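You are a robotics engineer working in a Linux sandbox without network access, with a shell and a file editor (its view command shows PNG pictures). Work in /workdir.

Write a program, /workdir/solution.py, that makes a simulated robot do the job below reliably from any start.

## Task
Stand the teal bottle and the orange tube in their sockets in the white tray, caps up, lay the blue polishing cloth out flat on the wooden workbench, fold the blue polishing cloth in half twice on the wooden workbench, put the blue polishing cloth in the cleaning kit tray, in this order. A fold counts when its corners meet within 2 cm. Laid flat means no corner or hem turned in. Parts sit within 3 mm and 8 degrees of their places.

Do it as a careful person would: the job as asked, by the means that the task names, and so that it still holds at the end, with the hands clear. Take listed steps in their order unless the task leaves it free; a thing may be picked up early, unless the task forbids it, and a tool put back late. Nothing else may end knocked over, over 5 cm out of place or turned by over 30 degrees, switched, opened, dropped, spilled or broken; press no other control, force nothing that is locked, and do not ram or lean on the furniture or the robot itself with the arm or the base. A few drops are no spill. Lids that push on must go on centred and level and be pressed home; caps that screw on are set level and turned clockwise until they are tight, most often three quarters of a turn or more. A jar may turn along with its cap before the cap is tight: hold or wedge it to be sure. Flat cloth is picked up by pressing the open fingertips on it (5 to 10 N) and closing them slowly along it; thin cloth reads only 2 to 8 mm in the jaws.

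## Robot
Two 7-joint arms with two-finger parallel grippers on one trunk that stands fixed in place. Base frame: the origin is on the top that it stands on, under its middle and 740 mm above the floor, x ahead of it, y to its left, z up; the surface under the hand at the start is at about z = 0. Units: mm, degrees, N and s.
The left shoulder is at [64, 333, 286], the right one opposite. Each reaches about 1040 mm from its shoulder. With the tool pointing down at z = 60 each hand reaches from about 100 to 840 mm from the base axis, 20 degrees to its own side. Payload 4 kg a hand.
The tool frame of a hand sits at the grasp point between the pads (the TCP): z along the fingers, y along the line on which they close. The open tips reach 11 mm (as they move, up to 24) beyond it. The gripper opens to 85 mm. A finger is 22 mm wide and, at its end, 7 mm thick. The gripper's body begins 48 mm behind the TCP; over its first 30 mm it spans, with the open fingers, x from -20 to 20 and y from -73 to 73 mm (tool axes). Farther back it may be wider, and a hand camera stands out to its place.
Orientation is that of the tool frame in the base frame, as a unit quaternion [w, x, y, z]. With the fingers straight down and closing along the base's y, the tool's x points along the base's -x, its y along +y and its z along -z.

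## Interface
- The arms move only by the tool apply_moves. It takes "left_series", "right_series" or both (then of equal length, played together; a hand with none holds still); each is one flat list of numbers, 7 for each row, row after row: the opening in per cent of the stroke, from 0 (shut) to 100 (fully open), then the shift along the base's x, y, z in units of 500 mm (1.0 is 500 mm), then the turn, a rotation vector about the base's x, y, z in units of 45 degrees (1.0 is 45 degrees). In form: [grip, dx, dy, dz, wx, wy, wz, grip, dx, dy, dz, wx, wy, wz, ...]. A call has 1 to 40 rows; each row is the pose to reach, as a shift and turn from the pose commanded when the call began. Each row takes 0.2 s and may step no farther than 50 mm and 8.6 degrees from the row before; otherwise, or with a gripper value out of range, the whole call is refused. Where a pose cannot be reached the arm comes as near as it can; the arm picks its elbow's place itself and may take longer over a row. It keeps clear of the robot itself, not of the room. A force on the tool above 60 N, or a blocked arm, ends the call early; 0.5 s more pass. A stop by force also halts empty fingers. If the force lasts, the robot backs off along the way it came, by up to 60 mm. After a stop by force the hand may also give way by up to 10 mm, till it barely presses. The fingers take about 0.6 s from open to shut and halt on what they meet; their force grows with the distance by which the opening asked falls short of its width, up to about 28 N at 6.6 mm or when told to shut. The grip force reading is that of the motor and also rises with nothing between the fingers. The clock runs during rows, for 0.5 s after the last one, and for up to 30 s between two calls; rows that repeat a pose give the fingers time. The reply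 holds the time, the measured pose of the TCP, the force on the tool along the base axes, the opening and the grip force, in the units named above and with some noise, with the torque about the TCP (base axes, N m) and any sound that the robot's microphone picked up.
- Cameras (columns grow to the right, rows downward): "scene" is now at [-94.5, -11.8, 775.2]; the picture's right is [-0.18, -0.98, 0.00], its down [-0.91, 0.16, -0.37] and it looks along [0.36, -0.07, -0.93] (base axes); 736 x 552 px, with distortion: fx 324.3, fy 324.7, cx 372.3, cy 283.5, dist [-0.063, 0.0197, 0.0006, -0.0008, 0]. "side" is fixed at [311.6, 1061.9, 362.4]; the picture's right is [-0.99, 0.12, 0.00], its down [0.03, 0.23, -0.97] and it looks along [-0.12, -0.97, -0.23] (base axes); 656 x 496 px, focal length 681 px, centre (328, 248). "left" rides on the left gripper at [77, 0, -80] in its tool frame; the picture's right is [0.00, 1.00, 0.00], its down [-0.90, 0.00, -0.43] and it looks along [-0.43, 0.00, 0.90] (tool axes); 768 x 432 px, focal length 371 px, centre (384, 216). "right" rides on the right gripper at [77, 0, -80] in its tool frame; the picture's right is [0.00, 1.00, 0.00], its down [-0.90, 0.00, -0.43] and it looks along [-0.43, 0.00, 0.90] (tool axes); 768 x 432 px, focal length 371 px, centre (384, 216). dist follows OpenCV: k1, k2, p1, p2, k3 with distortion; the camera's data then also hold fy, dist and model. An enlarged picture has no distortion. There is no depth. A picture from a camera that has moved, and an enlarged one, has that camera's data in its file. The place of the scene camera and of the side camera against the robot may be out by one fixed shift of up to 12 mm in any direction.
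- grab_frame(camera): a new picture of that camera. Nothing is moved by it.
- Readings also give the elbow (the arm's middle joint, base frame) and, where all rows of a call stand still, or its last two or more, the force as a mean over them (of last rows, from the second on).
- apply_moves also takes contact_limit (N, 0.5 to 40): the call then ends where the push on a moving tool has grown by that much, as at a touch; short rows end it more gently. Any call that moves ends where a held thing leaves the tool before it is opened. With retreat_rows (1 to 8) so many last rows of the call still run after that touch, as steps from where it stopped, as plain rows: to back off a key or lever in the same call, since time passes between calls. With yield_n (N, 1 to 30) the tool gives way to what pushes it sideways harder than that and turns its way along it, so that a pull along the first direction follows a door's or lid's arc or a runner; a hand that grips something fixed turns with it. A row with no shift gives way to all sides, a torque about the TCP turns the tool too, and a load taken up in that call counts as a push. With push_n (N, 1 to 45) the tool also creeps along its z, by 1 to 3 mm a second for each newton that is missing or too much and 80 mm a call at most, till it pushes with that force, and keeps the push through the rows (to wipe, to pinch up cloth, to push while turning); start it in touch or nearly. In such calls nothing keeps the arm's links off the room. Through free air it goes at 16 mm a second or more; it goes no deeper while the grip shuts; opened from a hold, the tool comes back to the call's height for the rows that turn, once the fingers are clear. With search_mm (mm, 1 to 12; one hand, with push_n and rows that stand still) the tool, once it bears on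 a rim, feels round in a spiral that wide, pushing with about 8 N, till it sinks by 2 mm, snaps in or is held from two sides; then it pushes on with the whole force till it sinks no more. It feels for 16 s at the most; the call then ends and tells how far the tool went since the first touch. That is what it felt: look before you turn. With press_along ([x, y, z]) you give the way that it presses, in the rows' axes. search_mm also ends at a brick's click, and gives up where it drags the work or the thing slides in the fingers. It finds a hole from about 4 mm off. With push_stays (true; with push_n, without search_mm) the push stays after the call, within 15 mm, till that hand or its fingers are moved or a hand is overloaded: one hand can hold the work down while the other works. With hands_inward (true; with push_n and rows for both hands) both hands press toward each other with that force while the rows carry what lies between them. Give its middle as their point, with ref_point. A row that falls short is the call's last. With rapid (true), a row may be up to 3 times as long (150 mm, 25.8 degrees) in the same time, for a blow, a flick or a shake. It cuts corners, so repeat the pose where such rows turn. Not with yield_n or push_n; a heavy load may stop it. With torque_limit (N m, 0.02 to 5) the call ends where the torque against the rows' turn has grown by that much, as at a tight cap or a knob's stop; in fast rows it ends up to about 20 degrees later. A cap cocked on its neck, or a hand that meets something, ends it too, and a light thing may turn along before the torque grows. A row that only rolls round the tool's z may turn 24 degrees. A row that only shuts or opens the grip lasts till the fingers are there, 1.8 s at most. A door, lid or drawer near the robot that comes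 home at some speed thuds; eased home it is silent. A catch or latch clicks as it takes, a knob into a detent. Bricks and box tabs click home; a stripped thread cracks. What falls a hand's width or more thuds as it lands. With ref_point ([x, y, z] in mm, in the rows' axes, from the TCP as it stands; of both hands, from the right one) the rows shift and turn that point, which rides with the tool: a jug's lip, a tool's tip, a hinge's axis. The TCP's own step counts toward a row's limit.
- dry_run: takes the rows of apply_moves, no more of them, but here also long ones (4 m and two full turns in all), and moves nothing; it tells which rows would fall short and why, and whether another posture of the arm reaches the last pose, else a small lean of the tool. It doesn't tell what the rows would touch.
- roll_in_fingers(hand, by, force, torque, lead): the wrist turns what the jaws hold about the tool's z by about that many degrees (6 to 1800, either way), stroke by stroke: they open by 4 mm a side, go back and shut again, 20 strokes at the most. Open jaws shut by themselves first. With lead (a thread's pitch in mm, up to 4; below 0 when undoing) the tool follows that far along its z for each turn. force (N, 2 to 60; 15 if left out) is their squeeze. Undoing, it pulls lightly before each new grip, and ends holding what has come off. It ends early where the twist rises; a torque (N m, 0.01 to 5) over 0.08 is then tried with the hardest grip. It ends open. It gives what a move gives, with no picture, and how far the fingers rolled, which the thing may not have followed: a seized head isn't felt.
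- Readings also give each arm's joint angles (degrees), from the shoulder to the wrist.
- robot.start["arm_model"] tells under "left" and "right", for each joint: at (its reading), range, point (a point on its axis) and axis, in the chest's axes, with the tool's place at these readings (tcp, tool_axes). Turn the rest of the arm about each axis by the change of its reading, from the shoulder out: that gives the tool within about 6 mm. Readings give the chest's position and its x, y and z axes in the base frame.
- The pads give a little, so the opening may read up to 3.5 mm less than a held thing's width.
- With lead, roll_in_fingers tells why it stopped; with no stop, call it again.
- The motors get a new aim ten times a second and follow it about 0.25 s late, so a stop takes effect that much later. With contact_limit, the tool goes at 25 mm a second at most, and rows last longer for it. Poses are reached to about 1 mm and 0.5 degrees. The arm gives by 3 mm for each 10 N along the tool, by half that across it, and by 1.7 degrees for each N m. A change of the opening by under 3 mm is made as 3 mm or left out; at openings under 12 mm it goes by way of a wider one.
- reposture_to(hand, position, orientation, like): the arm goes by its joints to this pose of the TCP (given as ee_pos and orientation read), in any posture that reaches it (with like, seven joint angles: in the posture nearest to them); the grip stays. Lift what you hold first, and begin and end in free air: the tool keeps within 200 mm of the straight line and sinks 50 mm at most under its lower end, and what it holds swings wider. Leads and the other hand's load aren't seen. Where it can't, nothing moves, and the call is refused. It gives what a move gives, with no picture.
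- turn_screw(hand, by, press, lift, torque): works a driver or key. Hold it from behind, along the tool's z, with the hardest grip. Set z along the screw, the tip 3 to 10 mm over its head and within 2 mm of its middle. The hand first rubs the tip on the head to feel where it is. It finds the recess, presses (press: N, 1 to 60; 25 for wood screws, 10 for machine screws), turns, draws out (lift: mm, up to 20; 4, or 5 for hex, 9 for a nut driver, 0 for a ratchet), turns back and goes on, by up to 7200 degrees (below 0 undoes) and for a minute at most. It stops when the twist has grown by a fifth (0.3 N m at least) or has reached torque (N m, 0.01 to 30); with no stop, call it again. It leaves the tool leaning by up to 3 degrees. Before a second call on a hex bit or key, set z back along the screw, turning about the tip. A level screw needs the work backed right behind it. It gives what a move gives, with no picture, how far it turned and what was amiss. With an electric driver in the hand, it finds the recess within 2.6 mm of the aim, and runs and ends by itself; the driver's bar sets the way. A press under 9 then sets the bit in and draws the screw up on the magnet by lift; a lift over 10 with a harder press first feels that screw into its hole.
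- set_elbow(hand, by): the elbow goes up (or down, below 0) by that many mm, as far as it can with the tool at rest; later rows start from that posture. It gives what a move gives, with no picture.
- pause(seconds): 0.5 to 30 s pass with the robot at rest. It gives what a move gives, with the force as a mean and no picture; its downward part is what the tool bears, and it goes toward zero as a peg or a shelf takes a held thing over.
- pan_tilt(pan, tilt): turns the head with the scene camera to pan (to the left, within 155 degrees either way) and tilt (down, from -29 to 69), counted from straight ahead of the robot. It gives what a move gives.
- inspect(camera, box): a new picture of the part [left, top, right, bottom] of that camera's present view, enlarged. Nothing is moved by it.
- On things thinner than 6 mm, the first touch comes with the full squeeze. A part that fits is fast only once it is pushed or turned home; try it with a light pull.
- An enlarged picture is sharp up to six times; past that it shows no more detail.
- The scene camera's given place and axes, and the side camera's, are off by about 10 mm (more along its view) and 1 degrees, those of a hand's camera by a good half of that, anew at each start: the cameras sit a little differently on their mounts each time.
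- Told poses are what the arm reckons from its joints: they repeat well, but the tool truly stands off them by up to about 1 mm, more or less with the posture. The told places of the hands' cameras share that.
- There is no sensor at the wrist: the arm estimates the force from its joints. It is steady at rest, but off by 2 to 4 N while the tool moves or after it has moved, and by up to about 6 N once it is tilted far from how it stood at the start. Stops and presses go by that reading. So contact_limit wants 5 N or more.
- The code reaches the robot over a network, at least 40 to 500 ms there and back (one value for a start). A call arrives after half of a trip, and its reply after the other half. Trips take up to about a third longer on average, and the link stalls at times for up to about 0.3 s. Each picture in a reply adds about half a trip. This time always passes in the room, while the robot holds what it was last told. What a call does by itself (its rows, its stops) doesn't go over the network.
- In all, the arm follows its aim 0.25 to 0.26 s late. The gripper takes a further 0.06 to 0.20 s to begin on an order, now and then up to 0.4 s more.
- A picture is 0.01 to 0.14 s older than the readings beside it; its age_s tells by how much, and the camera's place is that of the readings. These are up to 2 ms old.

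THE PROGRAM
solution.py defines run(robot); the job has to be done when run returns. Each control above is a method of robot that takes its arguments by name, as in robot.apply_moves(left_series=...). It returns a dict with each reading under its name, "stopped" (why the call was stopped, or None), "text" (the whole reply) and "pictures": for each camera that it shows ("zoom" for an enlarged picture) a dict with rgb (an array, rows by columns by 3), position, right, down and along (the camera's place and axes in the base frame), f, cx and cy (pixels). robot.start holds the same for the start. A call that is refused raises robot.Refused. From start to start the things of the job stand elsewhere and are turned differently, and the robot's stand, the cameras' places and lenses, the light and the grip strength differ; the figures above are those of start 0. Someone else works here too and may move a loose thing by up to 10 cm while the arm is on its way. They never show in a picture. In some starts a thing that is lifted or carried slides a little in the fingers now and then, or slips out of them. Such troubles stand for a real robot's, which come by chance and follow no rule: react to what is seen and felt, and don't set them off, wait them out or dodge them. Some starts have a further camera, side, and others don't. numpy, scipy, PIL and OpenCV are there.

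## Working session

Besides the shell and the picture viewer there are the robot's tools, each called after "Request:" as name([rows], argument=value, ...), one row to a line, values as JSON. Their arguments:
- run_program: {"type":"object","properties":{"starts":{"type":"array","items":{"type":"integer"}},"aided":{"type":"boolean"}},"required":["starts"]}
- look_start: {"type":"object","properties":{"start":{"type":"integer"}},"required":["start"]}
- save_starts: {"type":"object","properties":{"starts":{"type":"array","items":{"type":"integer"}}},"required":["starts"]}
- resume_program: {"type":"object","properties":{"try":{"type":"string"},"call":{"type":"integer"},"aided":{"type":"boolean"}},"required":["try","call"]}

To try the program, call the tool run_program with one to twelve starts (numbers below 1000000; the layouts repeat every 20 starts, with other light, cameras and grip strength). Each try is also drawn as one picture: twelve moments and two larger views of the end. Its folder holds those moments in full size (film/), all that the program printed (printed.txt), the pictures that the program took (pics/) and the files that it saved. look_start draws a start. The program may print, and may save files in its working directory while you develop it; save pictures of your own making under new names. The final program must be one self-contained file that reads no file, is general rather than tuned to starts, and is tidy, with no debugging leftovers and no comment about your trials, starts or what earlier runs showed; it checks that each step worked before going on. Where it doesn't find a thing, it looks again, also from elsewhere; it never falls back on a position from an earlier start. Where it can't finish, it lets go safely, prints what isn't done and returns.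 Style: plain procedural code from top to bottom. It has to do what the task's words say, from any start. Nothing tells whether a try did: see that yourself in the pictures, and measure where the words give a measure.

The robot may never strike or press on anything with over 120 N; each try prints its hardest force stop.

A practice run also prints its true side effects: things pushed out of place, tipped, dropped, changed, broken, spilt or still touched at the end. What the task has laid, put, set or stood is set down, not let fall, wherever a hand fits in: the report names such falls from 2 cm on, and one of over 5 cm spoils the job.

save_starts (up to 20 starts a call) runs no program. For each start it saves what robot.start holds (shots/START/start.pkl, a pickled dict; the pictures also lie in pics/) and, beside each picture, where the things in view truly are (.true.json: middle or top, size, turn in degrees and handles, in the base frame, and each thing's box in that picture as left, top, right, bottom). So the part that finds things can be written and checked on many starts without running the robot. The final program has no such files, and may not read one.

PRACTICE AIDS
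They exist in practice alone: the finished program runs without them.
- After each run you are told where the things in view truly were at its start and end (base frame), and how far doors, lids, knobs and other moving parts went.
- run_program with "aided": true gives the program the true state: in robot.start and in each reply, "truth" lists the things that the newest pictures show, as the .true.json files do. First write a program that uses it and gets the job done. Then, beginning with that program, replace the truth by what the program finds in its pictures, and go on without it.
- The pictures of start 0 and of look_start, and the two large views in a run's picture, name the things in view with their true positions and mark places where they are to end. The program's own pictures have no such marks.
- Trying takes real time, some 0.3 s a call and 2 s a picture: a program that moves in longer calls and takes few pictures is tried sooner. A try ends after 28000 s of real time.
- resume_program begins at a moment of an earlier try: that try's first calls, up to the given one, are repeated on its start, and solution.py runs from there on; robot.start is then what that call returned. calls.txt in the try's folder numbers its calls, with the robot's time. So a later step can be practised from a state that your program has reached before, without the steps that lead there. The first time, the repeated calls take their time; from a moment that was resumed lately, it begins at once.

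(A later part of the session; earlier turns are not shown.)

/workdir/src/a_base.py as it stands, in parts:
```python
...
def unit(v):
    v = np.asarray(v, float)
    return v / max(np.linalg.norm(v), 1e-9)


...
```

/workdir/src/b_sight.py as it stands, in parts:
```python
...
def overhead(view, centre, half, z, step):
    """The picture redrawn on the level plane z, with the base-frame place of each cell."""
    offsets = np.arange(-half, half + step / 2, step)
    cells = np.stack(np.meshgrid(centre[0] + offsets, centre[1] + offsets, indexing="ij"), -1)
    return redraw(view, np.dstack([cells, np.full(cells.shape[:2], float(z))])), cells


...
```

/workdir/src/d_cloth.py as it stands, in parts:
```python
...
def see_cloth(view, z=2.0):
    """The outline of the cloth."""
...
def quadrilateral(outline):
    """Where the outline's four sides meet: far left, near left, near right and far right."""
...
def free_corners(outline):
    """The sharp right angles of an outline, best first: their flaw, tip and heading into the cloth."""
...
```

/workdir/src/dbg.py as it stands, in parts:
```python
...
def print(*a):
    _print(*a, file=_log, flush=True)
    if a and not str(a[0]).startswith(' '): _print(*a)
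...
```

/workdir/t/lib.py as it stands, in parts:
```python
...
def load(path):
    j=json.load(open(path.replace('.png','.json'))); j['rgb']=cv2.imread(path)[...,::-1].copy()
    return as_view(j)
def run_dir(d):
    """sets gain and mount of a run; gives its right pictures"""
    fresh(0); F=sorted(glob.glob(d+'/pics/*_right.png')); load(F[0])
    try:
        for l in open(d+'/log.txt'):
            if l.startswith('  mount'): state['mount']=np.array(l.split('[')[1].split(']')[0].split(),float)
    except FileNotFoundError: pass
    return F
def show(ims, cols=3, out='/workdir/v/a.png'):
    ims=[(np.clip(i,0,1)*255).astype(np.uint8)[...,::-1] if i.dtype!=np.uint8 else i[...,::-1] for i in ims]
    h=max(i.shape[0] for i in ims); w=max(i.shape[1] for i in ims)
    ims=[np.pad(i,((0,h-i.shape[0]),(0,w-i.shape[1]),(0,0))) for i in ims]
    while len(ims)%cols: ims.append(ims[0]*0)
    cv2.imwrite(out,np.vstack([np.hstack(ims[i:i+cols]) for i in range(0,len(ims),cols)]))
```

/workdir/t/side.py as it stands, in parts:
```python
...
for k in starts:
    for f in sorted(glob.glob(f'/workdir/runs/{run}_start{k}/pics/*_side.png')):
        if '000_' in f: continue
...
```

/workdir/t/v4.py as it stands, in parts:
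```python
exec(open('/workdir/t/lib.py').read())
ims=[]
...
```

```bash
cd /workdir && grep -v PART runs/034_start30/log.txt | cut -c1-170 | sed -n 20,110p
```

```text
  ring 1 [ 396.2 -483.3   30. ] 2.69
  elbow right -50 9 9
  t30 r p[ 386 -484  138] g85.3 F[ 0 -2  0] el514 
  TRUTH [[296, 162, 13], [351, 89, 1], [385, -77, 1], [431, 175, 1]] open 0.36 top 52.0
  ring 0 [ 303.1 -487.6   30. ] 2.25
  ring 1 [ 395.5 -487.7   30. ] 2.76
  mount [-4.79  1.79  8.48  0.44 -0.27 -0.55] [[300.2, -486.4, 28.4], [389.6, -486.2, 28.2]] 0.45
  t34 r p[381 -83 284] g85.3 F[ 0 -1 -1] el541 l p[330 370 180] g85.3 F[2 0 1] el545 
  TRUTH [[296, 162, 13], [351, 89, 1], [385, -77, 1], [431, 175, 1]] open 0.36 top 52.0
shape [131. 139. 323. 178.] 43 wall 740
corners [(1.0, 427.0, 175.0, -110), (1.1, 384.0, -75.0, 86), (2.5, 328.0, 205.0, -98), (3.4, 287.0, 176.0, -25)]
  t39 l p[425 168  80] g54.4 F[1 1 1] el462 r p[383 -68  80] g54.1 F[ 0 -1  1] el446 
  TRUTH [[296, 162, 13], [351, 89, 1], [385, -77, 1], [431, 175, 1]] open 0.36 top 52.0
  unmoved 0.000
  t40 l p[425 168  27] g54.4 F[ 1 -1  0] el430 r p[383 -68  27] g54.1 F[ 0 -1  1] el411 
  t48 l p[425 167  25] g1.7 F[-1  0  9] el430 r p[384 -66  25] g2.0 F[-1 -1  9] el411 
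  t52 l p[214 162 298] g1.7 F[2 1 0] el497 r p[214 -91 297] g2.0 F[ 0 -1  0] el444 
  t55 l p[215 161 300] g1.7 F[2 2 1] el498 r p[215 -89 301] g2.0 F[-1  0  1] el445 
  t59 l p[545 160  49] g1.7 F[0 0 1] el385 r p[545 -90  49] g2.0 F[ 0 -1  1] el359 
  t61 l p[545 160  50] g40.1 F[0 0 1] el386 r p[545 -90  50] g40.1 F[ 0 -1  1] el360 
  t62 l p[546 160  80] g39.4 F[2 0 1] el401 r p[545 -90  80] g40.1 F[ 0 -1  0] el377 
  t65 r p[445 -84 249] g85.3 F[0 0 0] el484 l p[365 335 163] g85.3 F[0 1 2] el522 
  t67 r p[425 -83 282] g85.3 F[-1  0  0] el536 l p[329 369 180] g85.3 F[-1  1  0] el540 
  TRUTH [[278, 182, 3], [287, -105, 6], [570, -106, 1], [557, 166, 1]] open 0.96 top 13.0
shape [292. 292. 283. 286.] 15 wall 740
flat 278 182 3 287 -105 6 570 -106 1 557 166 1 sides 279 287 283 272 open 0.96 top 13.0
  elbow left -50 10 10
  elbow right -50 10 10
  t73 l p[420 166  77] g68.0 F[ 0  0 -2] el530 r p[431 -94  76] g68.3 F[ 1 -1  1] el489 
  TRUTH [[278, 182, 3], [287, -105, 6], [570, -106, 1], [557, 166, 1]] open 0.96 top 13.0
  unmoved 0.000
  t74 l p[420 166  24] g68.0 F[0 1 0] el499 r p[430 -94  23] g68.3 F[ 0 -2  1] el461 
  t79 l p[419 165  26] g2.0 F[-1 -1  9] el502 r p[431 -92  25] g2.4 F[-1 -2 10] el464 
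  elbow left -50 11 11
  t83 l p[561 166 151] g2.0 F[0 0 1] el519 r p[559 -96 150] g2.4 F[-1 -1  0] el533 
  elbow right -50 14 14
  t88 l p[354 165  30] g2.0 F[0 0 3] el501 r p[353 -94  30] g2.4 F[ 1 -2  2] el449 
  t90 l p[354 165  30] g29.9 F[0 0 1] el500 r p[354 -94  30] g30.3 F[ 1 -2  1] el451 
  t91 l p[342 165 110] g29.9 F[0 2 0] el501 r p[342 -95 110] g30.3 F[ 0 -1 -1] el462 
  t94 r p[418 -83 284] g85.3 F[-1 -1  0] el413 l p[329 370 180] g85.3 F[ 1 -2 -1] el401 
  TRUTH [[467, 192, 1], [475, -100, 1], [476, -115, 1], [489, 167, 1]] open 0.5 top 16.0
shape [283. 152. 311. 136.] 23 wall 742
half L 22 -25 0 R 1 -15 0 at 467 192 475 -100
apart 112
  t96 r p[464 -31 169] g85.3 F[ 0 -1  1] el505 l p[343 281 150] g85.3 F[0 0 1] el441 
  t98 r p[477 171  80] g53.0 F[ 0 -1  0] el401 l p[359 165  81] g49.3 F[0 1 0] el410 
  TRUTH [[467, 192, 1], [475, -100, 1], [476, -115, 1], [489, 167, 1]] open 0.5 top 16.0
  unmoved 0.000
  t100 r p[477 172  29] g53.0 F[-1 -1  0] el375 l p[359 165  30] g49.3 F[ 0  0 -1] el369 
  t108 r p[476 148  26] g2.0 F[0 0 8] el381 l p[360 143  26] g3.1 F[1 1 9] el361 
held [2.0, 3.1]
  TRUTH [[447, 190, 1], [475, -100, 1], [478, -116, 1], [483, 146, 1]] open 0.48 top 22.0
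nipped x -28 0 3 8 y 290 0 -16 246 z 1 1 1 1 = 307 / 307 t107
  t112 l p[ 343 -107   38] g3.1 F[ 2 -1  1] el392 r p[ 461 -100   28] g2.0 F[0 1 0] el218 
  TRUTH [[407, -13, 14], [481, -99, 1], [488, -115, 1], [468, -81, 13]] open 0.26 top 31.0
laid x -74 0 7 -13 y 86 0 -16 18 z 14 1 1 13 = 130 / 130 t111
  t113 l p[ 343 -107   38] g24.1 F[ 2 -2  1] el393 r p[ 461 -100   29] g24.1 F[0 1 2] el219 
  t116 l p[344 -79  89] g0.0 F[1 0 1] el513 r p[464 -63  88] g0.0 F[ 0 -1  0] el479 
  t118 r p[467 -38  28] g0.0 F[-1 -2  2] el440 l p[350 -56  27] g0.0 F[1 2 1] el491 
  t120 r p[464 -79  20] g79.9 F[-1  0  0] el444 l p[349 -96  19] g80.2 F[1 1 0] el471 
  t122 r p[ 464 -101   78] g0.0 F[ 0 -2  1] el482 l p[ 347 -117   79] g0.0 F[-1  1  0] el500 
  t124 r p[ 463 -115   78] g0.0 F[ 0 -2  0] el457 
  elbow left -50 8 8
  t128 l p[343 211 150] g84.7 F[1 1 0] el514 r p[ 459 -112  170] g85.3 F[-2 -2  0] el511 
  t131 r p[ 413 -158  283] g85.3 F[-1  0 -1] el397 l p[330 370 180] g84.7 F[0 0 0] el479 
  TRUTH [[450, -149, 4], [484, -116, 1], [494, -135, 1], [480, -134, 20]] open 0.28 top 24.0
shape [157. 157. 143. 164.] 10 wall 742
quarters x -34 0 10 -4 y -33 0 -19 -18 z 4 1 1 20 = 47 / 47 t130
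  t135 r p[345 -23 167] g68.3 F[ 0 -2  2] el423 
  t136 r p[332   4 150] g68.3 F[ 0 -1  1] el413 
  t137 r p[349 -13  77] g68.3 F[ 0 -1  1] el370 
  TRUTH [[450, -149, 4], [484, -116, 1], [494, -135, 1], [480, -134, 20]] open 0.28 top 24.0
  unmoved 0.000
  t139 r p[349 -14  27] g68.3 F[-1 -1  2] el336 
  t146 r p[371 -32  26] g2.7 F[-1  0  9] el351 
held [2.7]
  TRUTH [[451, -147, 4], [487, -116, 1], [497, -135, 1], [482, -134, 20]] open 0.25 top 34.0
nipped x -36 0 10 -5 y -31 0 -19 -18 z 4 1 1 20 = 47 / 47 t146
  elbow right -50 33 33
  t153 r p[ 311 -194  219] g2.4 F[0 1 1] el566 
  t156 r p[ 274 -290  200] g2.4 F[-1 -1  1] el607 
  t159 r p[ 378 -392   40] g2.4 F[-2 -1  1] el511 
  t160 r p[ 378 -392   40] g36.4 F[-2 -1  1] el510 
  elbow right -100 4 4
  t163 r p[ 383 -398  110] g36.4 F[ 0 -1  0] el528 
  t166 r p[ 338 -385  195] g85.3 F[ 0 -2  0] el406 
  TRUTH [[272, -314, 14], [339, -417, 9], [263, -330, 5], [263, -313, 20]] open 0.18 top 60.0
in tray x -67 0 -76 -76 y 103 0 87 104 z 14 9 5 20 = 128 / 129 t165
  t167 r p[ 339 -385  195] g85.3 F[-1 -2 -1] el406 
  TRUTH [[272, -314, 14], [339, -417, 9], [263, -330, 5], [263, -313, 20]] open 0.18 top 60.0
reach 80
```

```bash
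cd /workdir && for k in 20 22 25 28 29 30; do echo == $k; grep -v -e PART -e elbow -e unmoved -e TRUTH runs/034_start$k/log.txt | awk '/^flat/{f=1} f&&n<9{print; n++}' | cut -c1-140; grep ^half runs/034_start$k/log.txt; done; ls runs/034_start30/pics
```

```text
== 20
flat 298 196 1 289 -94 7 574 -112 1 574 172 2 sides 277 290 286 284 open 0.97 top 15.0
  t77 l p[439 167  77] g68.0 F[ 0  1 -2] el506 r p[432 -92  77] g68.0 F[-2 -1  2] el499 
  t78 l p[438 168  24] g68.0 F[0 0 0] el477 r p[433 -92  24] g68.0 F[ 1 -2  4] el466 
  t83 l p[440 167  25] g2.8 F[0 0 9] el479 r p[434 -91  25] g2.8 F[ 0 -1 10] el471 
  t86 l p[558 165 151] g2.8 F[ 0 -1 -1] el549 r p[559 -97 151] g2.8 F[-1 -3  2] el537 
  t92 l p[353 164  30] g2.8 F[0 0 0] el467 r p[353 -96  30] g2.8 F[ 0 -2  2] el459 
  t93 l p[354 164  30] g29.6 F[0 0 0] el468 r p[353 -96  30] g29.6 F[ 0 -2  1] el459 
  t94 l p[342 164 111] g29.6 F[ 0  1 -2] el468 r p[341 -96 111] g29.6 F[ 1 -1  0] el468 
  t97 r p[419 -84 284] g84.8 F[0 0 0] el419 l p[329 370 179] g85.2 F[ 0  0 -1] el368 
half L 7 -18 0 R 0 -15 0 at 463 194 475 -99
== 22
flat 276 189 2 283 -101 6 568 -95 1 556 167 1 sides 281 290 285 262 open 0.96 top 14.0
  t68 l p[420 171  77] g68.5 F[ 1  1 -1] el504 r p[427 -89  76] g68.5 F[-1  0  2] el501 
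  t70 l p[421 172  24] g68.5 F[ 1 -1 -1] el473 r p[427 -88  23] g68.5 F[ 0 -1  2] el469 
  t78 l p[422 170  25] g2.8 F[0 1 8] el475 r p[428 -87  25] g2.8 F[0 0 8] el471 
  t81 l p[559 166 151] g2.8 F[ 2  3 -1] el540 r p[559 -96 150] g2.8 F[-2  2  1] el539 
  t87 l p[353 165  30] g2.8 F[ 2  2 -2] el472 r p[354 -95  30] g2.8 F[-2  0  2] el461 
  t88 l p[354 165  30] g30.1 F[ 2  2 -1] el472 r p[354 -95  30] g30.1 F[-1 -1  1] el462 
  t90 l p[341 165 110] g30.1 F[0 0 0] el470 r p[342 -95 110] g30.1 F[0 0 2] el470 
  t92 r p[418 -83 284] g85.2 F[-1  1  0] el419 l p[330 371 179] g85.2 F[-1  1  0] el371 
half L -4 -18 1 R -1 -5 0 at 477 186 475 -108
== 25
flat 275 191 1 282 -98 6 565 -104 10 554 169 1 sides 280 289 283 273 open 0.97 top 14.0
  t85 l p[422 171  77] g68.4 F[-1  0  1] el521 r p[428 -88  76] g68.4 F[-1  1  0] el500 
  t87 l p[420 172  24] g68.4 F[-1  1  1] el495 r p[427 -88  23] g68.4 F[2 0 1] el469 
  t95 l p[422 171  25] g2.4 F[ 0 -1 10] el498 r p[428 -87  25] g2.8 F[-1  2  9] el473 
  t100 l p[559 166 152] g2.4 F[0 1 1] el522 r p[558 -97 150] g2.8 F[-1  0 -1] el541 
  t104 l p[353 166  30] g2.4 F[-1  1  0] el499 r p[354 -95  30] g2.8 F[0 0 0] el463 
  t106 l p[354 165  30] g29.6 F[-1  1  0] el499 r p[354 -95  30] g29.6 F[0 0 0] el463 
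  t107 l p[341 165 110] g29.6 F[-1  0  0] el499 r p[341 -95 110] g29.6 F[ 0  1 -1] el470 
  t110 r p[419 -83 284] g85.2 F[-2  1 -1] el418 l p[330 370 180] g84.8 F[-1  0  1] el397 
half L -4 -16 1 R -2 -10 6 at 477 187 475 -106
== 28
flat 274 190 2 281 -97 6 566 -96 1 554 170 1 sides 281 287 285 266 open 0.98 top 12.0
  t76 l p[420 170  76] g67.9 F[-1 -1  0] el526 r p[427 -90  77] g67.9 F[ 1 -1  1] el510 
  t77 l p[420 170  24] g67.9 F[-2  0  0] el496 r p[425 -90  23] g67.9 F[1 0 2] el481 
  t86 l p[420 169  25] g2.7 F[-1 -1 10] el499 r p[426 -89  25] g2.7 F[1 0 9] el484 
  t89 l p[559 167 151] g2.7 F[-1 -2  1] el520 r p[559 -96 150] g2.7 F[2 0 4] el546 
  t94 l p[354 165  31] g2.7 F[-1 -2  1] el500 r p[353 -95  30] g2.7 F[2 3 2] el473 
  t95 l p[354 165  31] g30.0 F[-1 -2  1] el500 r p[354 -95  30] g29.6 F[2 2 2] el473 
  t96 l p[341 165 110] g30.0 F[-2 -2  0] el500 r p[342 -94 110] g29.6 F[2 2 2] el485 
  t99 r p[418 -82 284] g84.6 F[0 1 4] el430 l p[330 371 179] g85.0 F[-2 -2  0] el395 
half L -3 -16 1 R 0 -9 0 at 476 191 475 -101
== 29
flat 291 191 1 287 -98 7 573 -109 1 568 172 1 sides 278 289 286 281 open 0.97 top 13.0
  t81 l p[432 169  77] g68.4 F[ 0  0 -1] el531 r p[431 -91  77] g68.0 F[0 0 1] el499 
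  t83 l p[431 169  24] g68.4 F[-1 -1  0] el501 r p[430 -91  23] g68.0 F[1 0 1] el471 
  t92 l p[432 169  26] g2.9 F[-2 -1 10] el503 r p[431 -90  25] g2.9 F[-2 -1  9] el474 
  t96 l p[559 167 151] g2.9 F[ 0  0 -2] el529 r p[559 -95 149] g2.9 F[-1  1  1] el539 
  t103 l p[353 167  30] g2.9 F[ 0  0 -2] el459 r p[353 -94  30] g2.9 F[0 2 2] el461 
  t104 l p[354 167  30] g29.7 F[ 0  0 -2] el459 r p[353 -94  30] g29.7 F[0 2 1] el462 
  t106 l p[341 166 110] g29.7 F[-1 -1 -1] el460 r p[341 -94 110] g29.7 F[ 0 -1  2] el474 
  t108 r p[419 -81 284] g85.1 F[-1  0  0] el420 l p[329 371 180] g85.1 F[ 0 -1  1] el361 
half L -5 -10 1 R 0 -5 0 at 476 186 475 -106
== 30
flat 278 182 3 287 -105 6 570 -106 1 557 166 1 sides 279 287 283 272 open 0.96 top 13.0
  t73 l p[420 166  77] g68.0 F[ 0  0 -2] el530 r p[431 -94  76] g68.3 F[ 1 -1  1] el489 
  t74 l p[420 166  24] g68.0 F[0 1 0] el499 r p[430 -94  23] g68.3 F[ 0 -2  1] el461 
  t79 l p[419 165  26] g2.0 F[-1 -1  9] el502 r p[431 -92  25] g2.4 F[-1 -2 10] el464 
  t83 l p[561 166 151] g2.0 F[0 0 1] el519 r p[559 -96 150] g2.4 F[-1 -1  0] el533 
  t88 l p[354 165  30] g2.0 F[0 0 3] el501 r p[353 -94  30] g2.4 F[ 1 -2  2] el449 
  t90 l p[354 165  30] g29.9 F[0 0 1] el500 r p[354 -94  30] g30.3 F[ 1 -2  1] el451 
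  t91 l p[342 165 110] g29.9 F[0 2 0] el501 r p[342 -95 110] g30.3 F[ 0 -1 -1] el462 
  t94 r p[418 -83 284] g85.3 F[-1 -1  0] el413 l p[329 370 180] g85.3 F[ 1 -2 -1] el401 
half L 22 -25 0 R 1 -15 0 at 467 192 475 -100
000_left.json
000_left.png
000_right.json
000_right.png
000_scene.json
000_scene.png
000_side.json
000_side.png
010_right.json
010_right.png
012_right.json
012_right.png
014_right.json
014_right.png
017_right.json
017_right.png
020_right.json
020_right.png
023_right.json
023_right.png
025_right.json
025_right.png
040_right.json
040_right.png
045_right.json
045_right.png
058_right.json
058_right.png
062_right.json
062_right.png
066_right.json
066_right.png
068_right.json
068_right.png
081_right.json
081_right.png
086_right.json
086_right.png
090_right.json
090_right.png
101_right.json
101_right.png
103_right.json
103_right.png
105_right.json
105_right.png
```

```bash
cd /workdir && cat > t/ov2.py <<'E'
import sys
exec(open('/workdir/t/lib.py').read())
# usage: ov2.py cx cy half step cols run:pic ...
cx,cy,half,step,cols=map(float,sys.argv[1:6]); ims=[]
for a in sys.argv[6:]:
    d,n=a.split(':'); d='/workdir/runs/'+d; F=run_dir(d)
    for m in n.split(','):
        f=[x for x in F if x.endswith('/%03d_right.png'%int(m))][0]
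        rgb,_=overhead(load(f),(cx,cy),half,2,step); im=np.ascontiguousarray((np.clip(rgb[::-1,::-1]*1.25,0,1)*255).astype(np.uint8))
        cv2.putText(im,a.split(':')[0][-2:]+':'+m,(4,16),0,0.55,(255,255,255),1); ims.append(im)
show(ims,int(cols))
E
for k in 20 22 25 28 29 30; do echo $k $(ls runs/034_start$k/pics | grep right.png | cut -c1-3); done
```

```text
20 000 010 012 015 017 021 025 027 042 045 059 062 067 069 081 085 089 096 106 108 110
22 000 010 012 014 017 021 024 027 041 044 058 062 066 068 081 086 090 101 103
25 000 011 013 016 018 022 026 028 042 047 060 064 068 070 082 086 090 097 106 108
28 000 010 012 015 017 021 024 026 041 046 059 062 067 069 081 085 088 095 105 107
29 000 010 012 015 017 021 025 028 042 047 062 065 070 072 084 088 092 099 108 111
30 000 010 012 014 017 020 023 025 040 045 058 062 066 068 081 086 090 101 103 105
```

```bash
cd /workdir && python3 t/ov2.py 425 40 175 0.75 4 034_start20:42,59 034_start30:40,58 034_start29:42,62 034_start28:41,59
```

```text
(no output)
```

View /workdir/v/a.png

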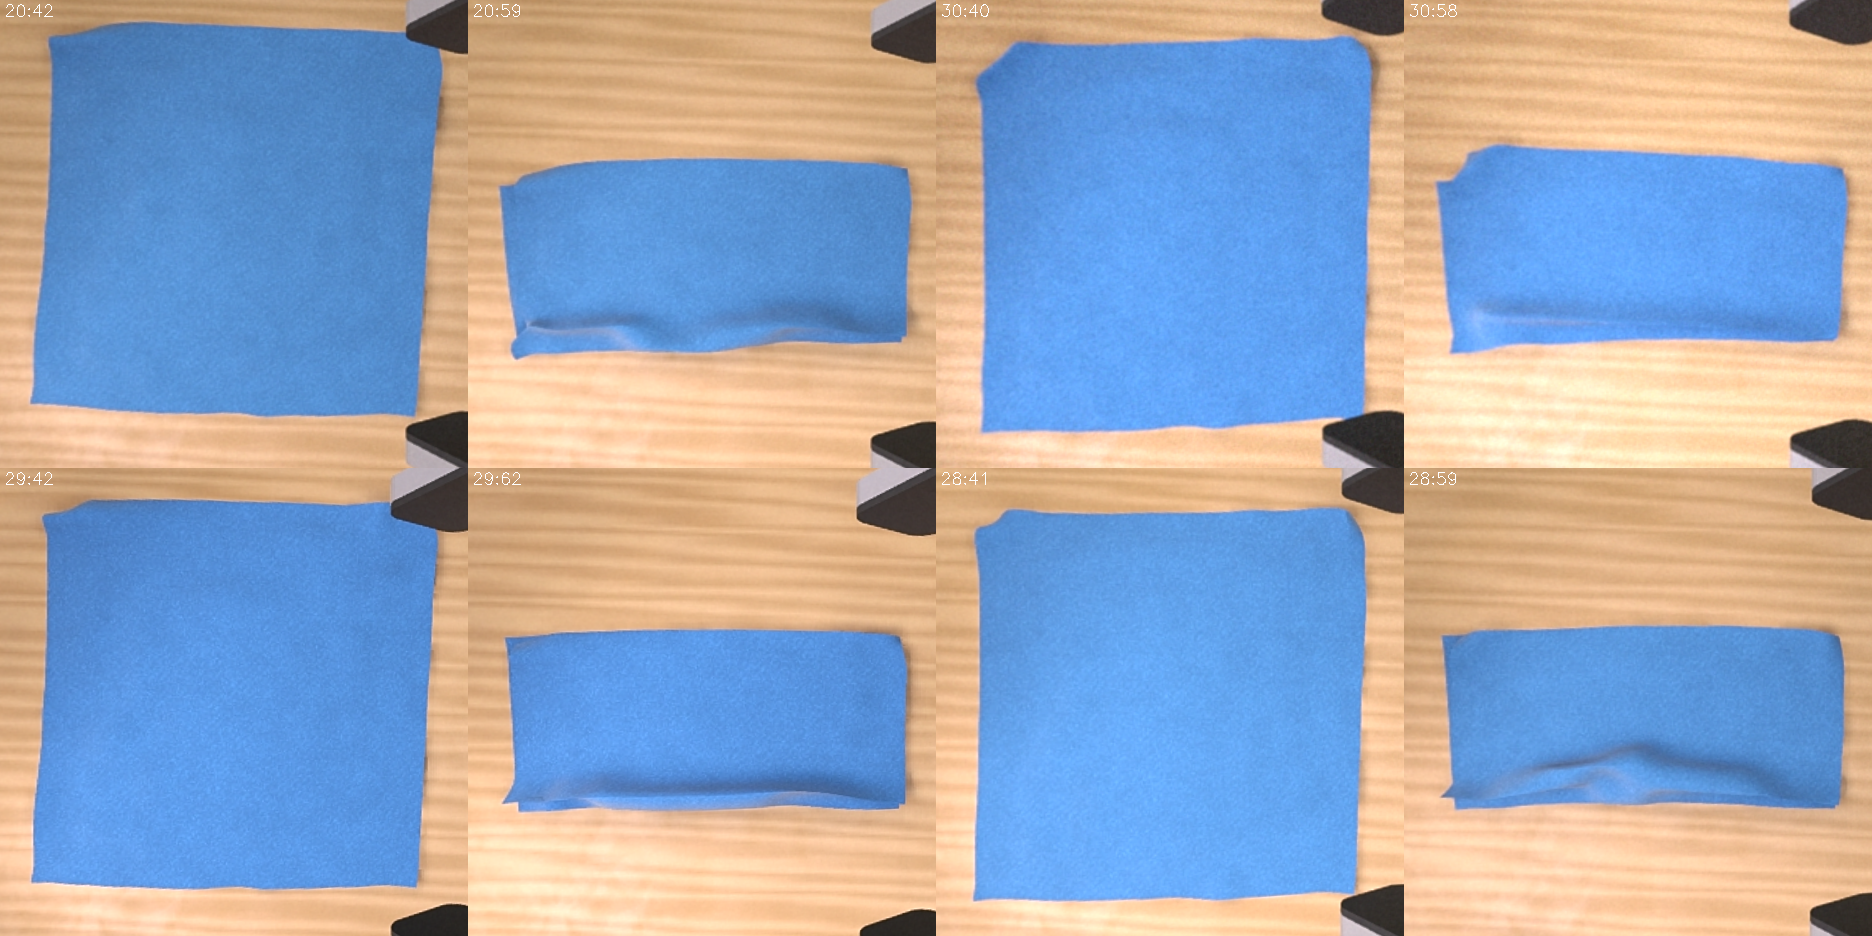

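```bash
cd /workdir && cat > /tmp/p.py <<'E'
exec(open('/workdir/t/lib.py').read())
import builtins
for k,n in ((20,42),(22,41),(25,42),(28,41),(29,42),(30,40)):
    d=f'/workdir/runs/034_start{k}'; run_dir(d); o=see_cloth(load(f'{d}/pics/{n:03d}_right.png'))
    T=np.array([l for l in open(d+'/log.txt') if l.startswith('flat')][0].split()[1:13],float).reshape(4,3)
    q=quadrilateral(o); fc=[c[1] for c in free_corners(o)]
    print(k,'quad',q[1]-T[0,:2],q[2]-T[1,:2],'free',*[min(fc,key=lambda c:np.linalg.norm(c-t))-t for t in T[:2,:2]],'z',T[:2,2])
    across=unit(q[1]-q[2]); fwd=unit(q[0]-q[1]+q[3]-q[2]); out=[]
    for c,s in ((q[1],1),(q[2],-1)):
        loc=(o-c)@np.c_[fwd,-s*across]
        near=loc[(loc[:,1]>8)&(loc[:,1]<40)&(loc[:,0]<30)]
        out.append(np.median(near[:,0]))
    print('    local hem offset from quad',np.round(out,1))
E
python3 /tmp/p.py; grep -n "def fold1n" -A28 t/h14.py | head -60
```

```text
20 quad [-3.5  -4.86] [-1.5  -1.11] free [ 0.58 -4.59] [-0.44 -1.49] z [1. 7.]
    local hem offset from quad [4.2 1.4]
22 quad [-0.62 -2.02] [-0.51  1.22] free [ 1.99 -0.43] [-0.38  0.67] z [2. 6.]
    local hem offset from quad [3.  0.3]
25 quad [ 1.18 -5.03] [ 0.97 -0.6 ] free [ 2.95 -2.92] [ 1.96 -0.07] z [1. 6.]
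    local hem offset from quad [2.8 0.2]
28 quad [ 1.12 -4.87] [ 0.21 -1.35] free [ 3.03 -3.7 ] [ 0.8  -1.14] z [2. 6.]
    local hem offset from quad [3.2 1. ]
29 quad [-4.3  -0.28] [-1.17  0.98] free [-0.35 -0.42] [-0.58  0.73] z [1. 7.]
    local hem offset from quad [3.8 0.8]
30 quad [-3.88 -3.33] [-0.53  0.58] free [-1.3  -0.72] [-2.22 -0.12] z [3. 6.]
    local hem offset from quad [4.1 0.3]
```

```bash
cd /workdir && python3 t/ov2.py 425 -50 115 0.5 4 034_start28:85 034_start25:86 034_start29:88 034_start22:86 && cp v/a.png v/b.png && python3 t/ov2.py 340 -355 115 0.5 4 034_start28:105 034_start25:106 034_start29:108 034_start22:101 && python3 -c "
import cv2,numpy as np
cv2.imwrite('v/a.png',np.vstack([cv2.imread('v/b.png'),cv2.imread('v/a.png')]))"; grep -v -e PART -e elbow runs/034_start25/log.txt | awk '/^quarters/{f=1} f' | cut -c1-130
```

```text
quarters x 0 0 3 -4 y -6 0 -10 -13 z 19 1 2 17 = 13 / 21 t150
  t153 r p[ 491 -130  150] g64.4 F[-1  0 -1] el486 
  t154 r p[ 472 -118   77] g64.4 F[-1 -1 -1] el445 
  TRUTH [[488, -128, 19], [488, -122, 1], [491, -132, 2], [484, -135, 17]] open 0.24 top 22.0
  unmoved 0.000
  t155 r p[ 473 -118   27] g64.4 F[-1  0  1] el415 
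  t163 r p[ 451 -102   26] g5.2 F[ 0  0 10] el407 
held [5.2]
  TRUTH [[434, -113, 40], [454, -95, 2], [449, -102, 2], [447, -110, 26]] open 0.21 top 40.0
nipped x -20 0 -5 -7 y -18 0 -7 -15 z 40 2 2 26 = 26 / 46 t163
  t168 r p[ 275 -292  198] g3.2 F[-1  0  0] el434 
  t171 r p[ 382 -396   41] g3.2 F[-1  1  0] el317 
  t172 r p[ 382 -396   41] g36.0 F[-1  1  0] el317 
  t174 r p[ 386 -401  110] g36.0 F[-1  0 -3] el430 
  t176 r p[ 340 -386  196] g85.2 F[-1  0  0] el329 
  TRUTH [[401, -432, 19], [390, -398, 5], [396, -424, 5], [395, -428, 17]] open 0.24 top 29.0
in tray x 11 0 6 5 y -34 0 -26 -30 z 19 5 5 17 = 35 / 38 t176
  t179 r p[ 351 -373  149] g0.0 F[0 0 1] el487 
  t180 r p[ 349 -370   32] g0.0 F[-1 -1  0] el420 
  t183 r p[ 379 -401   24] g80.8 F[0 0 0] el411 
  t185 r p[ 394 -415   83] g0.0 F[0 0 0] el445 
  t188 r p[ 404 -425   82] g0.0 F[ 0  1 -2] el393 
  t189 r p[ 403 -424  160] g0.0 F[-1  1  0] el438 
  t191 r p[ 339 -387  195] g85.2 F[-2  0  0] el347 
  TRUTH [[402, -433, 17], [390, -398, 5], [398, -425, 5], [396, -433, 12]] open 0.25 top 29.0
smoothed x 12 0 8 6 y -35 0 -27 -35 z 17 5 5 12 = 37 / 38 t191
  t192 r p[ 340 -387  195] g85.2 F[-2  1  0] el347 
  TRUTH [[402, -433, 17], [390, -398, 5], [398, -425, 5], [396, -433, 12]] open 0.25 top 29.0
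reach 101
shape [150. 154. 147. 127.] 5 wall 744
```

View /workdir/v/a.png

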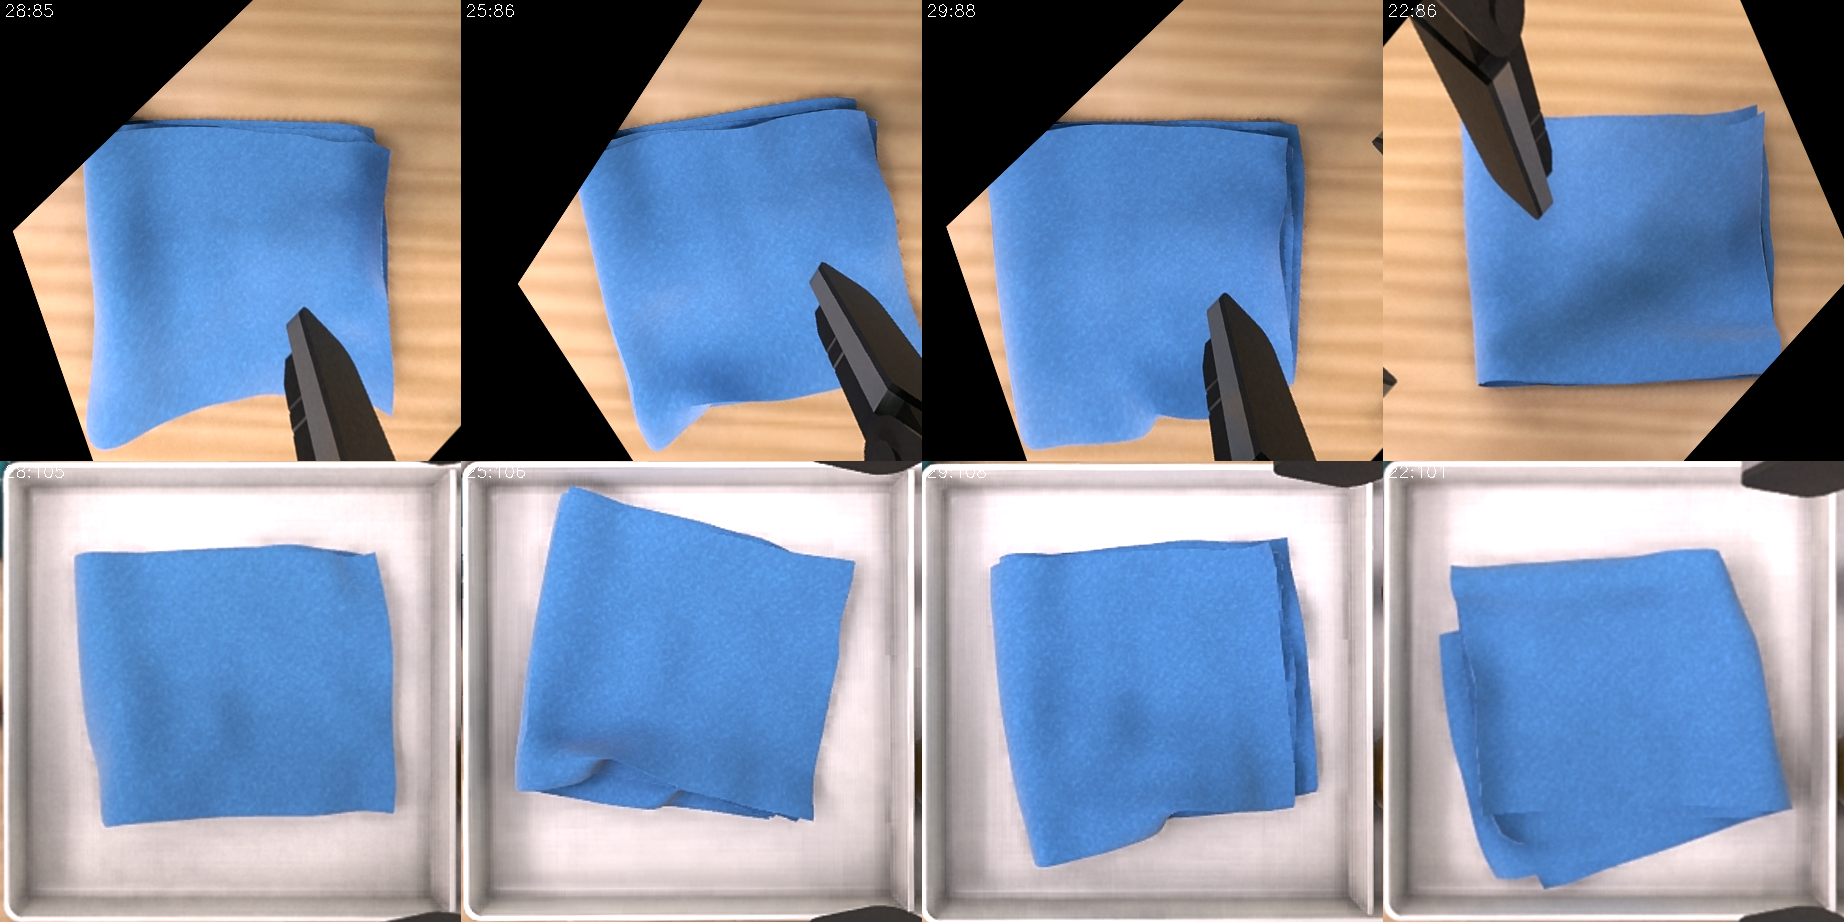

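```bash
cd /workdir && for d in runs/030_start*; do echo == $d; tail -5 $d/printed.txt | cut -c1-150; done; grep -n "def to_tray" -A26 t/b14.py | head -50
```

```text
== runs/030_start1
open8/5 F1 0  2 [] along -11 5 7 -2 lat 1 1 2 -4 = 27 z 21 1 1 9
open2/5 F2 1  2 [] along -8 4 6 -3 lat 1 0 2 -3 = 22 z 18 1 1 9
held 6.8
pinch3 [] along -7 2 4 2 lat -2 1 -1 2 = 60 z 62 4 3 17
trayS [] along 3 -7 -3 7 lat 18 -17 -9 8 = 41 z 23 5 5 5
== runs/030_start11
slide20/12 F0 2  2 [] along 6 -6 -4 4 lat -3 2 7 -6 = 23 z 19 1 1 6
open4/5 F1 5  2 [] along 4 -4 -5 6 lat -2 -1 6 -4 = 20 z 18 1 1 6
held 5.2
pinch3 [] along 19 -19 -13 13 lat 2 4 -7 1 = 49 z 33 3 10 25
trayB [] along 0 1 -1 0 lat 10 -5 -10 6 = 30 z 27 5 5 20
== runs/030_start5
held 10.9 2.8 moved -12 -23 -23 -2 z 1 1 1 2
laid2 [] along -80 42 45 -7 lat -51 19 21 11 = 146 z 18 1 1 21
free2 [] along -93 27 30 36 lat -49 20 21 8 = 143 z 16 1 1 24
open4/5 F3 1  2 [] along -46 7 12 28 lat -71 24 27 20 = 118 z 8 1 1 18
slide20/8 F3 2  2 [] along -32 -3 6 30 lat -67 20 24 23 = 110 z 8 1 1 16
== runs/030_start7
slide20/12 F0 0  2 [] along -11 5 10 -4 lat -2 -1 3 0 = 27 z 18 1 1 8
open4/5 F-2 3  2 [] along -11 5 11 -4 lat 0 -1 2 -1 = 27 z 17 1 1 8
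held 5.2
pinch3 [] along -19 9 13 -2 lat -2 0 4 -2 = 36 z 17 1 1 10
trayB [] along -31 24 14 -6 lat 2 -2 6 -6 = 57 z 20 5 5 11
54:def to_tray3(Q, kind, inset, w, shut, centre):
55-    C0 = state['true']; S = C0[:, :2].mean(0); way2 = state['way2']
56-    if max(np.linalg.norm(p - q) for p in C0 for q in C0) > 45: return
57-    if kind == 'S':
58-        lead = unit(S - Q[1]); way = unit([1, -1]); yaw = heading(lead) - 90; end = -135
59-        grab({'right': S - inset * lead}, {'right': attitude(yaw)}, w, 9, {'right': shut})
60-    else:
61-        lead = toward(heading(Q[0] - Q[1]) + 90); way = np.array([1., 0]); yaw = heading(lead) - 90; end = -90
62-        nip({'right': ((Q[0] + Q[1]) / 2, -lead, inset + w / 2, w, attitude(yaw))}, 10)
63-    spin = end - yaw
64-    look('right'); print('held', gap('right')); report('pinch3', way2)
65-    R = attitude(end); e = (205 if kind == 'S' else 145) / 2 - 32; hz = 178 if kind == 'S' else 125
66-    def L(x, z, a): return tip_leg('right', at(centre + x * way, z), tipped(R, way, a))
67-    x0 = -105 if kind == 'S' else -150
68-    if travel({'right': [tip_leg('right', at(tip_of('right'), hz + 35), pose('right')[1]), tip_leg("right", at((tip_of("right")[:2] + centre + x0 * way) / 2, hz + 35), attitude(yaw + spin / 2)), L(x0, hz + 40, 25), L(x0 + 5, hz + 5, 28)]}, speed=140): raise Trouble('slip')
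69-    look('right')
70-    travel({'right': [L(-45, hz * .8, 25), L(e - 40, 62, 18), L(e, 20, 14)]}, speed=110)
71-    let_go({'right': R}, way * .3, 40)
72-    view_from(at(centre, 0), -60, -20, 330)
73-    C = state['true'][:, :2]; c, s = toward(-spin); C = (C - C.mean(0)) @ np.array([[c, s], [-s, c]]) + S
74-    state['true'] = np.c_[C, state['true'][:, 2]]; report('tray' + kind, way2)
75-
76-
77-ORDER = [0, 1, 2, 4, 5, 6, 7, 8, 9, 10, 11, 12]
78-WALL = 660
79-
80-
```

```bash
cd /workdir && for d in runs/031_start* runs/032_start*; do echo == $d; tail -4 $d/printed.txt | cut -c1-130; done
```

```text
== runs/031_start0
pressed2 [] along -5 9 5 -9 lat -6 -3 7 2 = 20 z 7 1 1 10
held 6.8
pinch3 [] along -9 13 6 -10 lat -6 -2 7 2 = 37 z 30 1 1 14
tray2 [] along 13 -63 36 14 lat 26 -81 25 30 = 145 z 19 5 5 6
== runs/031_start1
free2 [] along -92 34 36 22 lat -23 9 11 3 = 133 z 13 1 1 26
open F2 1  2 [] along -91 23 31 38 lat -35 13 13 9 = 137 z 6 1 1 16
pressing F5 2 [] along -91 21 32 38 lat -36 13 12 11 = 137 z 6 0 0 6
pressed2 [] along -92 22 33 37 lat -36 13 14 9 = 137 z 6 1 1 13
== runs/031_start10
free2 [] along -76 37 29 11 lat -2 -3 14 -8 = 113 z 6 1 1 14
open F4 0  2 [] along -42 17 11 14 lat -21 3 20 -3 = 66 z 4 1 1 15
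pressing F5 2 [] along -42 17 13 12 lat -21 3 20 -1 = 68 z 4 1 1 12
pressed2 [] along -42 17 12 13 lat -21 3 20 -3 = 68 z 4 1 1 13
== runs/031_start11
pressed2 [] along -8 4 12 -8 lat 4 -3 4 -6 = 24 z 11 1 1 9
held 12.5
pinch3 [] along -7 2 14 -9 lat 3 1 0 -4 = 27 z 6 1 1 14
tray2 [] along 170 -58 -97 -15 lat 69 -20 -39 -10 = 289 z 5 2 9 5
== runs/031_start12
pressed2 [] along -3 0 7 -5 lat 8 -3 0 -5 = 19 z 14 1 1 6
held 5.3
pinch3 [] along -3 2 1 0 lat 7 1 -1 -6 = 44 z 44 1 18 31
tray2 [] along 40 -119 40 39 lat -6 45 -21 -18 = 173 z 24 27 5 21
== runs/031_start2
pressed2 [] along 10 7 -1 -15 lat -11 -7 13 5 = 30 z 4 1 1 10
held 9.1
pinch3 [] along 17 3 -8 -12 lat 1 -4 4 0 = 44 z 44 2 19 23
tray2 [] along 140 -52 -61 -27 lat 59 -25 -13 -22 = 213 z 6 20 5 1
== runs/031_start4
pressed2 [] along -9 6 3 -1 lat -3 -5 9 -1 = 19 z 10 1 1 11
held 2.9
pinch3 [] along 2 1 -6 4 lat 2 -4 4 -1 = 20 z 25 6 7 23
tray2 [] along 31 -100 36 33 lat -3 9 -2 -4 = 137 z 12 5 5 12
== runs/031_start5
pressed2 [] along -8 7 9 -8 lat 0 -6 9 -3 = 25 z 16 1 1 14
held 6.4
pinch3 [] along -12 10 9 -8 lat -1 -3 11 -7 = 37 z 29 1 1 23
tray2 [] along 13 -68 37 19 lat 25 -60 19 16 = 131 z 18 5 5 17
== runs/031_start6
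pressed2 [] along -6 8 3 -4 lat -9 -1 10 0 = 25 z 13 1 1 6
held 5.6
pinch3 [] along -2 7 -2 -3 lat -18 6 14 -3 = 44 z 31 1 1 25
tray2 [] along 25 -101 46 30 lat 32 -100 35 33 = 200 z 14 5 5 6
== runs/031_start7
pressed2 [] along -2 -2 4 0 lat 6 -3 0 -4 = 16 z 14 1 1 6
held 10.1
pinch3 [] along -8 2 6 -1 lat 11 -6 -2 -3 = 21 z 10 1 2 10
TROUBLE slip
== runs/031_start8
pressed2 [] along -4 -4 3 5 lat 8 -3 2 -7 = 18 z 14 1 1 12
held 5.2
pinch3 [] along -5 -2 2 5 lat 10 -2 1 -8 = 32 z 30 1 1 19
tray2 [] along 68 -78 -64 74 lat -55 58 68 -71 = 200 z 24 2 8 13
== runs/031_start9
pressed2 [] along 7 0 -1 -5 lat -8 2 6 -1 = 22 z 16 1 1 9
held 5.1
pinch3 [] along 7 4 -10 -1 lat -11 9 8 -5 = 44 z 40 1 5 29
tray2 [] along 2 -7 7 -2 lat 35 -78 14 29 = 113 z 19 6 5 8
== runs/032_start0
hang2 [] along -7 -7 6 7 lat 10 2 -18 6 = 33 z 1 1 14 15
laid2 [] along -14 -11 5 19 lat 8 0 -23 15 = 40 z 1 1 1 1
fold2 [] along -14 -11 5 20 lat 7 1 -23 15 = 40 z 1 1 1 1
TROUBLE an arm has no way to its next pose
== runs/032_start1
held 5.7
pinch3 [] along -4 3 7 -6 lat -3 -1 -10 14 = 35 z 17 20 30 10
hang3 [] along 31 33 41 -104 lat -20 -13 -4 36 = 151 z 136 138 146 1
tray2 [] along -47 -44 -38 129 lat 14 10 2 -26 = 185 z 5 5 7 43
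== runs/032_start10
hang2 [] along -7 -6 8 5 lat 12 4 -17 1 = 36 z 1 2 16 13
laid2 [] along -15 -7 7 14 lat 7 4 -12 1 = 30 z 1 1 1 1
fold2 [] along -15 -7 8 14 lat 7 3 -12 1 = 30 z 1 1 1 1
TROUBLE an arm has no way to its next pose
== runs/032_start11
held 3.6
pinch3 [] along -9 8 8 -7 lat -11 9 8 -6 = 32 z 2 20 10 13
hang3 [] along -8 7 -1 2 lat 13 -12 -11 9 = 31 z 178 193 185 188
tray2 [] along -12 8 11 -6 lat -6 7 8 -9 = 27 z 5 11 8 10
== runs/032_start12
held 2.9
pinch3 [] along -5 -6 9 1 lat -7 -8 10 5 = 34 z 3 3 16 34
hang3 [] along -10 -10 2 19 lat 7 9 -14 -2 = 35 z 178 178 190 207
tray2 [] along -10 -2 16 -3 lat 3 -10 5 2 = 32 z 7 7 26 30
== runs/032_start2
held 8.9 moved 34 -34 -36 35
hang2 [] along -8 -8 -6 23 lat 51 -63 -15 27 = 176 z 1 1 3 32
laid2 [] along -84 45 6 33 lat 39 -51 -27 39 = 157 z 1 1 2 1
fold2 [] along -85 44 8 33 lat 41 -51 -30 40 = 158 z 1 1 2 1
== runs/032_start4
held 2.9
pinch3 [] along -12 1 9 1 lat 6 -15 10 -1 = 31 z 13 1 10 29
hang3 [] along 22 14 -81 46 lat -35 -15 82 -31 = 171 z 129 121 26 153
tray2 [] along -54 -37 136 -46 lat 22 -3 -34 15 = 199 z 5 5 16 9
== runs/032_start5
held 11.2
pinch3 [] along -3 0 -4 7 lat 8 -7 -5 4 = 18 z 1 11 12 2
hang3 [] along -62 56 59 -53 lat 62 -62 -62 62 = 177 z 1 119 122 10
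tray2 [] along 61 -67 -76 82 lat -66 66 61 -61 = 200 z 5 5 5 2
== runs/032_start6
held 2.6 moved -31 34 38 -37
hang2 [] along -11 -8 4 15 lat -3 6 -5 2 = 33 z 8 11 23 34
laid2 [] along -15 -16 -6 37 lat -6 0 -10 16 = 57 z 1 1 1 1
fold2 [] along -15 -16 -7 38 lat -6 0 -10 16 = 57 z 1 1 1 1
== runs/032_start7
held 2.3
pinch3 [] along -15 7 10 -2 lat -1 1 -1 1 = 25 z 2 4 1 11
hang3 [] along 35 -46 -47 57 lat -74 80 80 -84 = 222 z 117 36 35 139
tray2 [] along -55 49 44 -39 lat 97 -97 -95 95 = 220 z 5 9 11 8
== runs/032_start8
held 7.3
pinch3 [] along -24 14 16 -7 lat 1 5 4 -10 = 47 z 29 12 5 25
hang3 [] along 8 -6 -14 12 lat 21 -15 -12 6 = 43 z 143 128 120 147
tray2 [] along -20 8 16 -4 lat 7 1 -3 -5 = 38 z 10 9 5 16
== runs/032_start9
held 9.6
pinch3 [] along -7 -9 -6 22 lat 1 0 -7 6 = 36 z 14 17 23 3
hang3 [] along -39 -39 92 -14 lat 99 43 -160 17 = 296 z 1 1 132 26
tray2 [] along 86 46 -162 30 lat 70 12 -93 11 = 297 z 1 1 5 22
```

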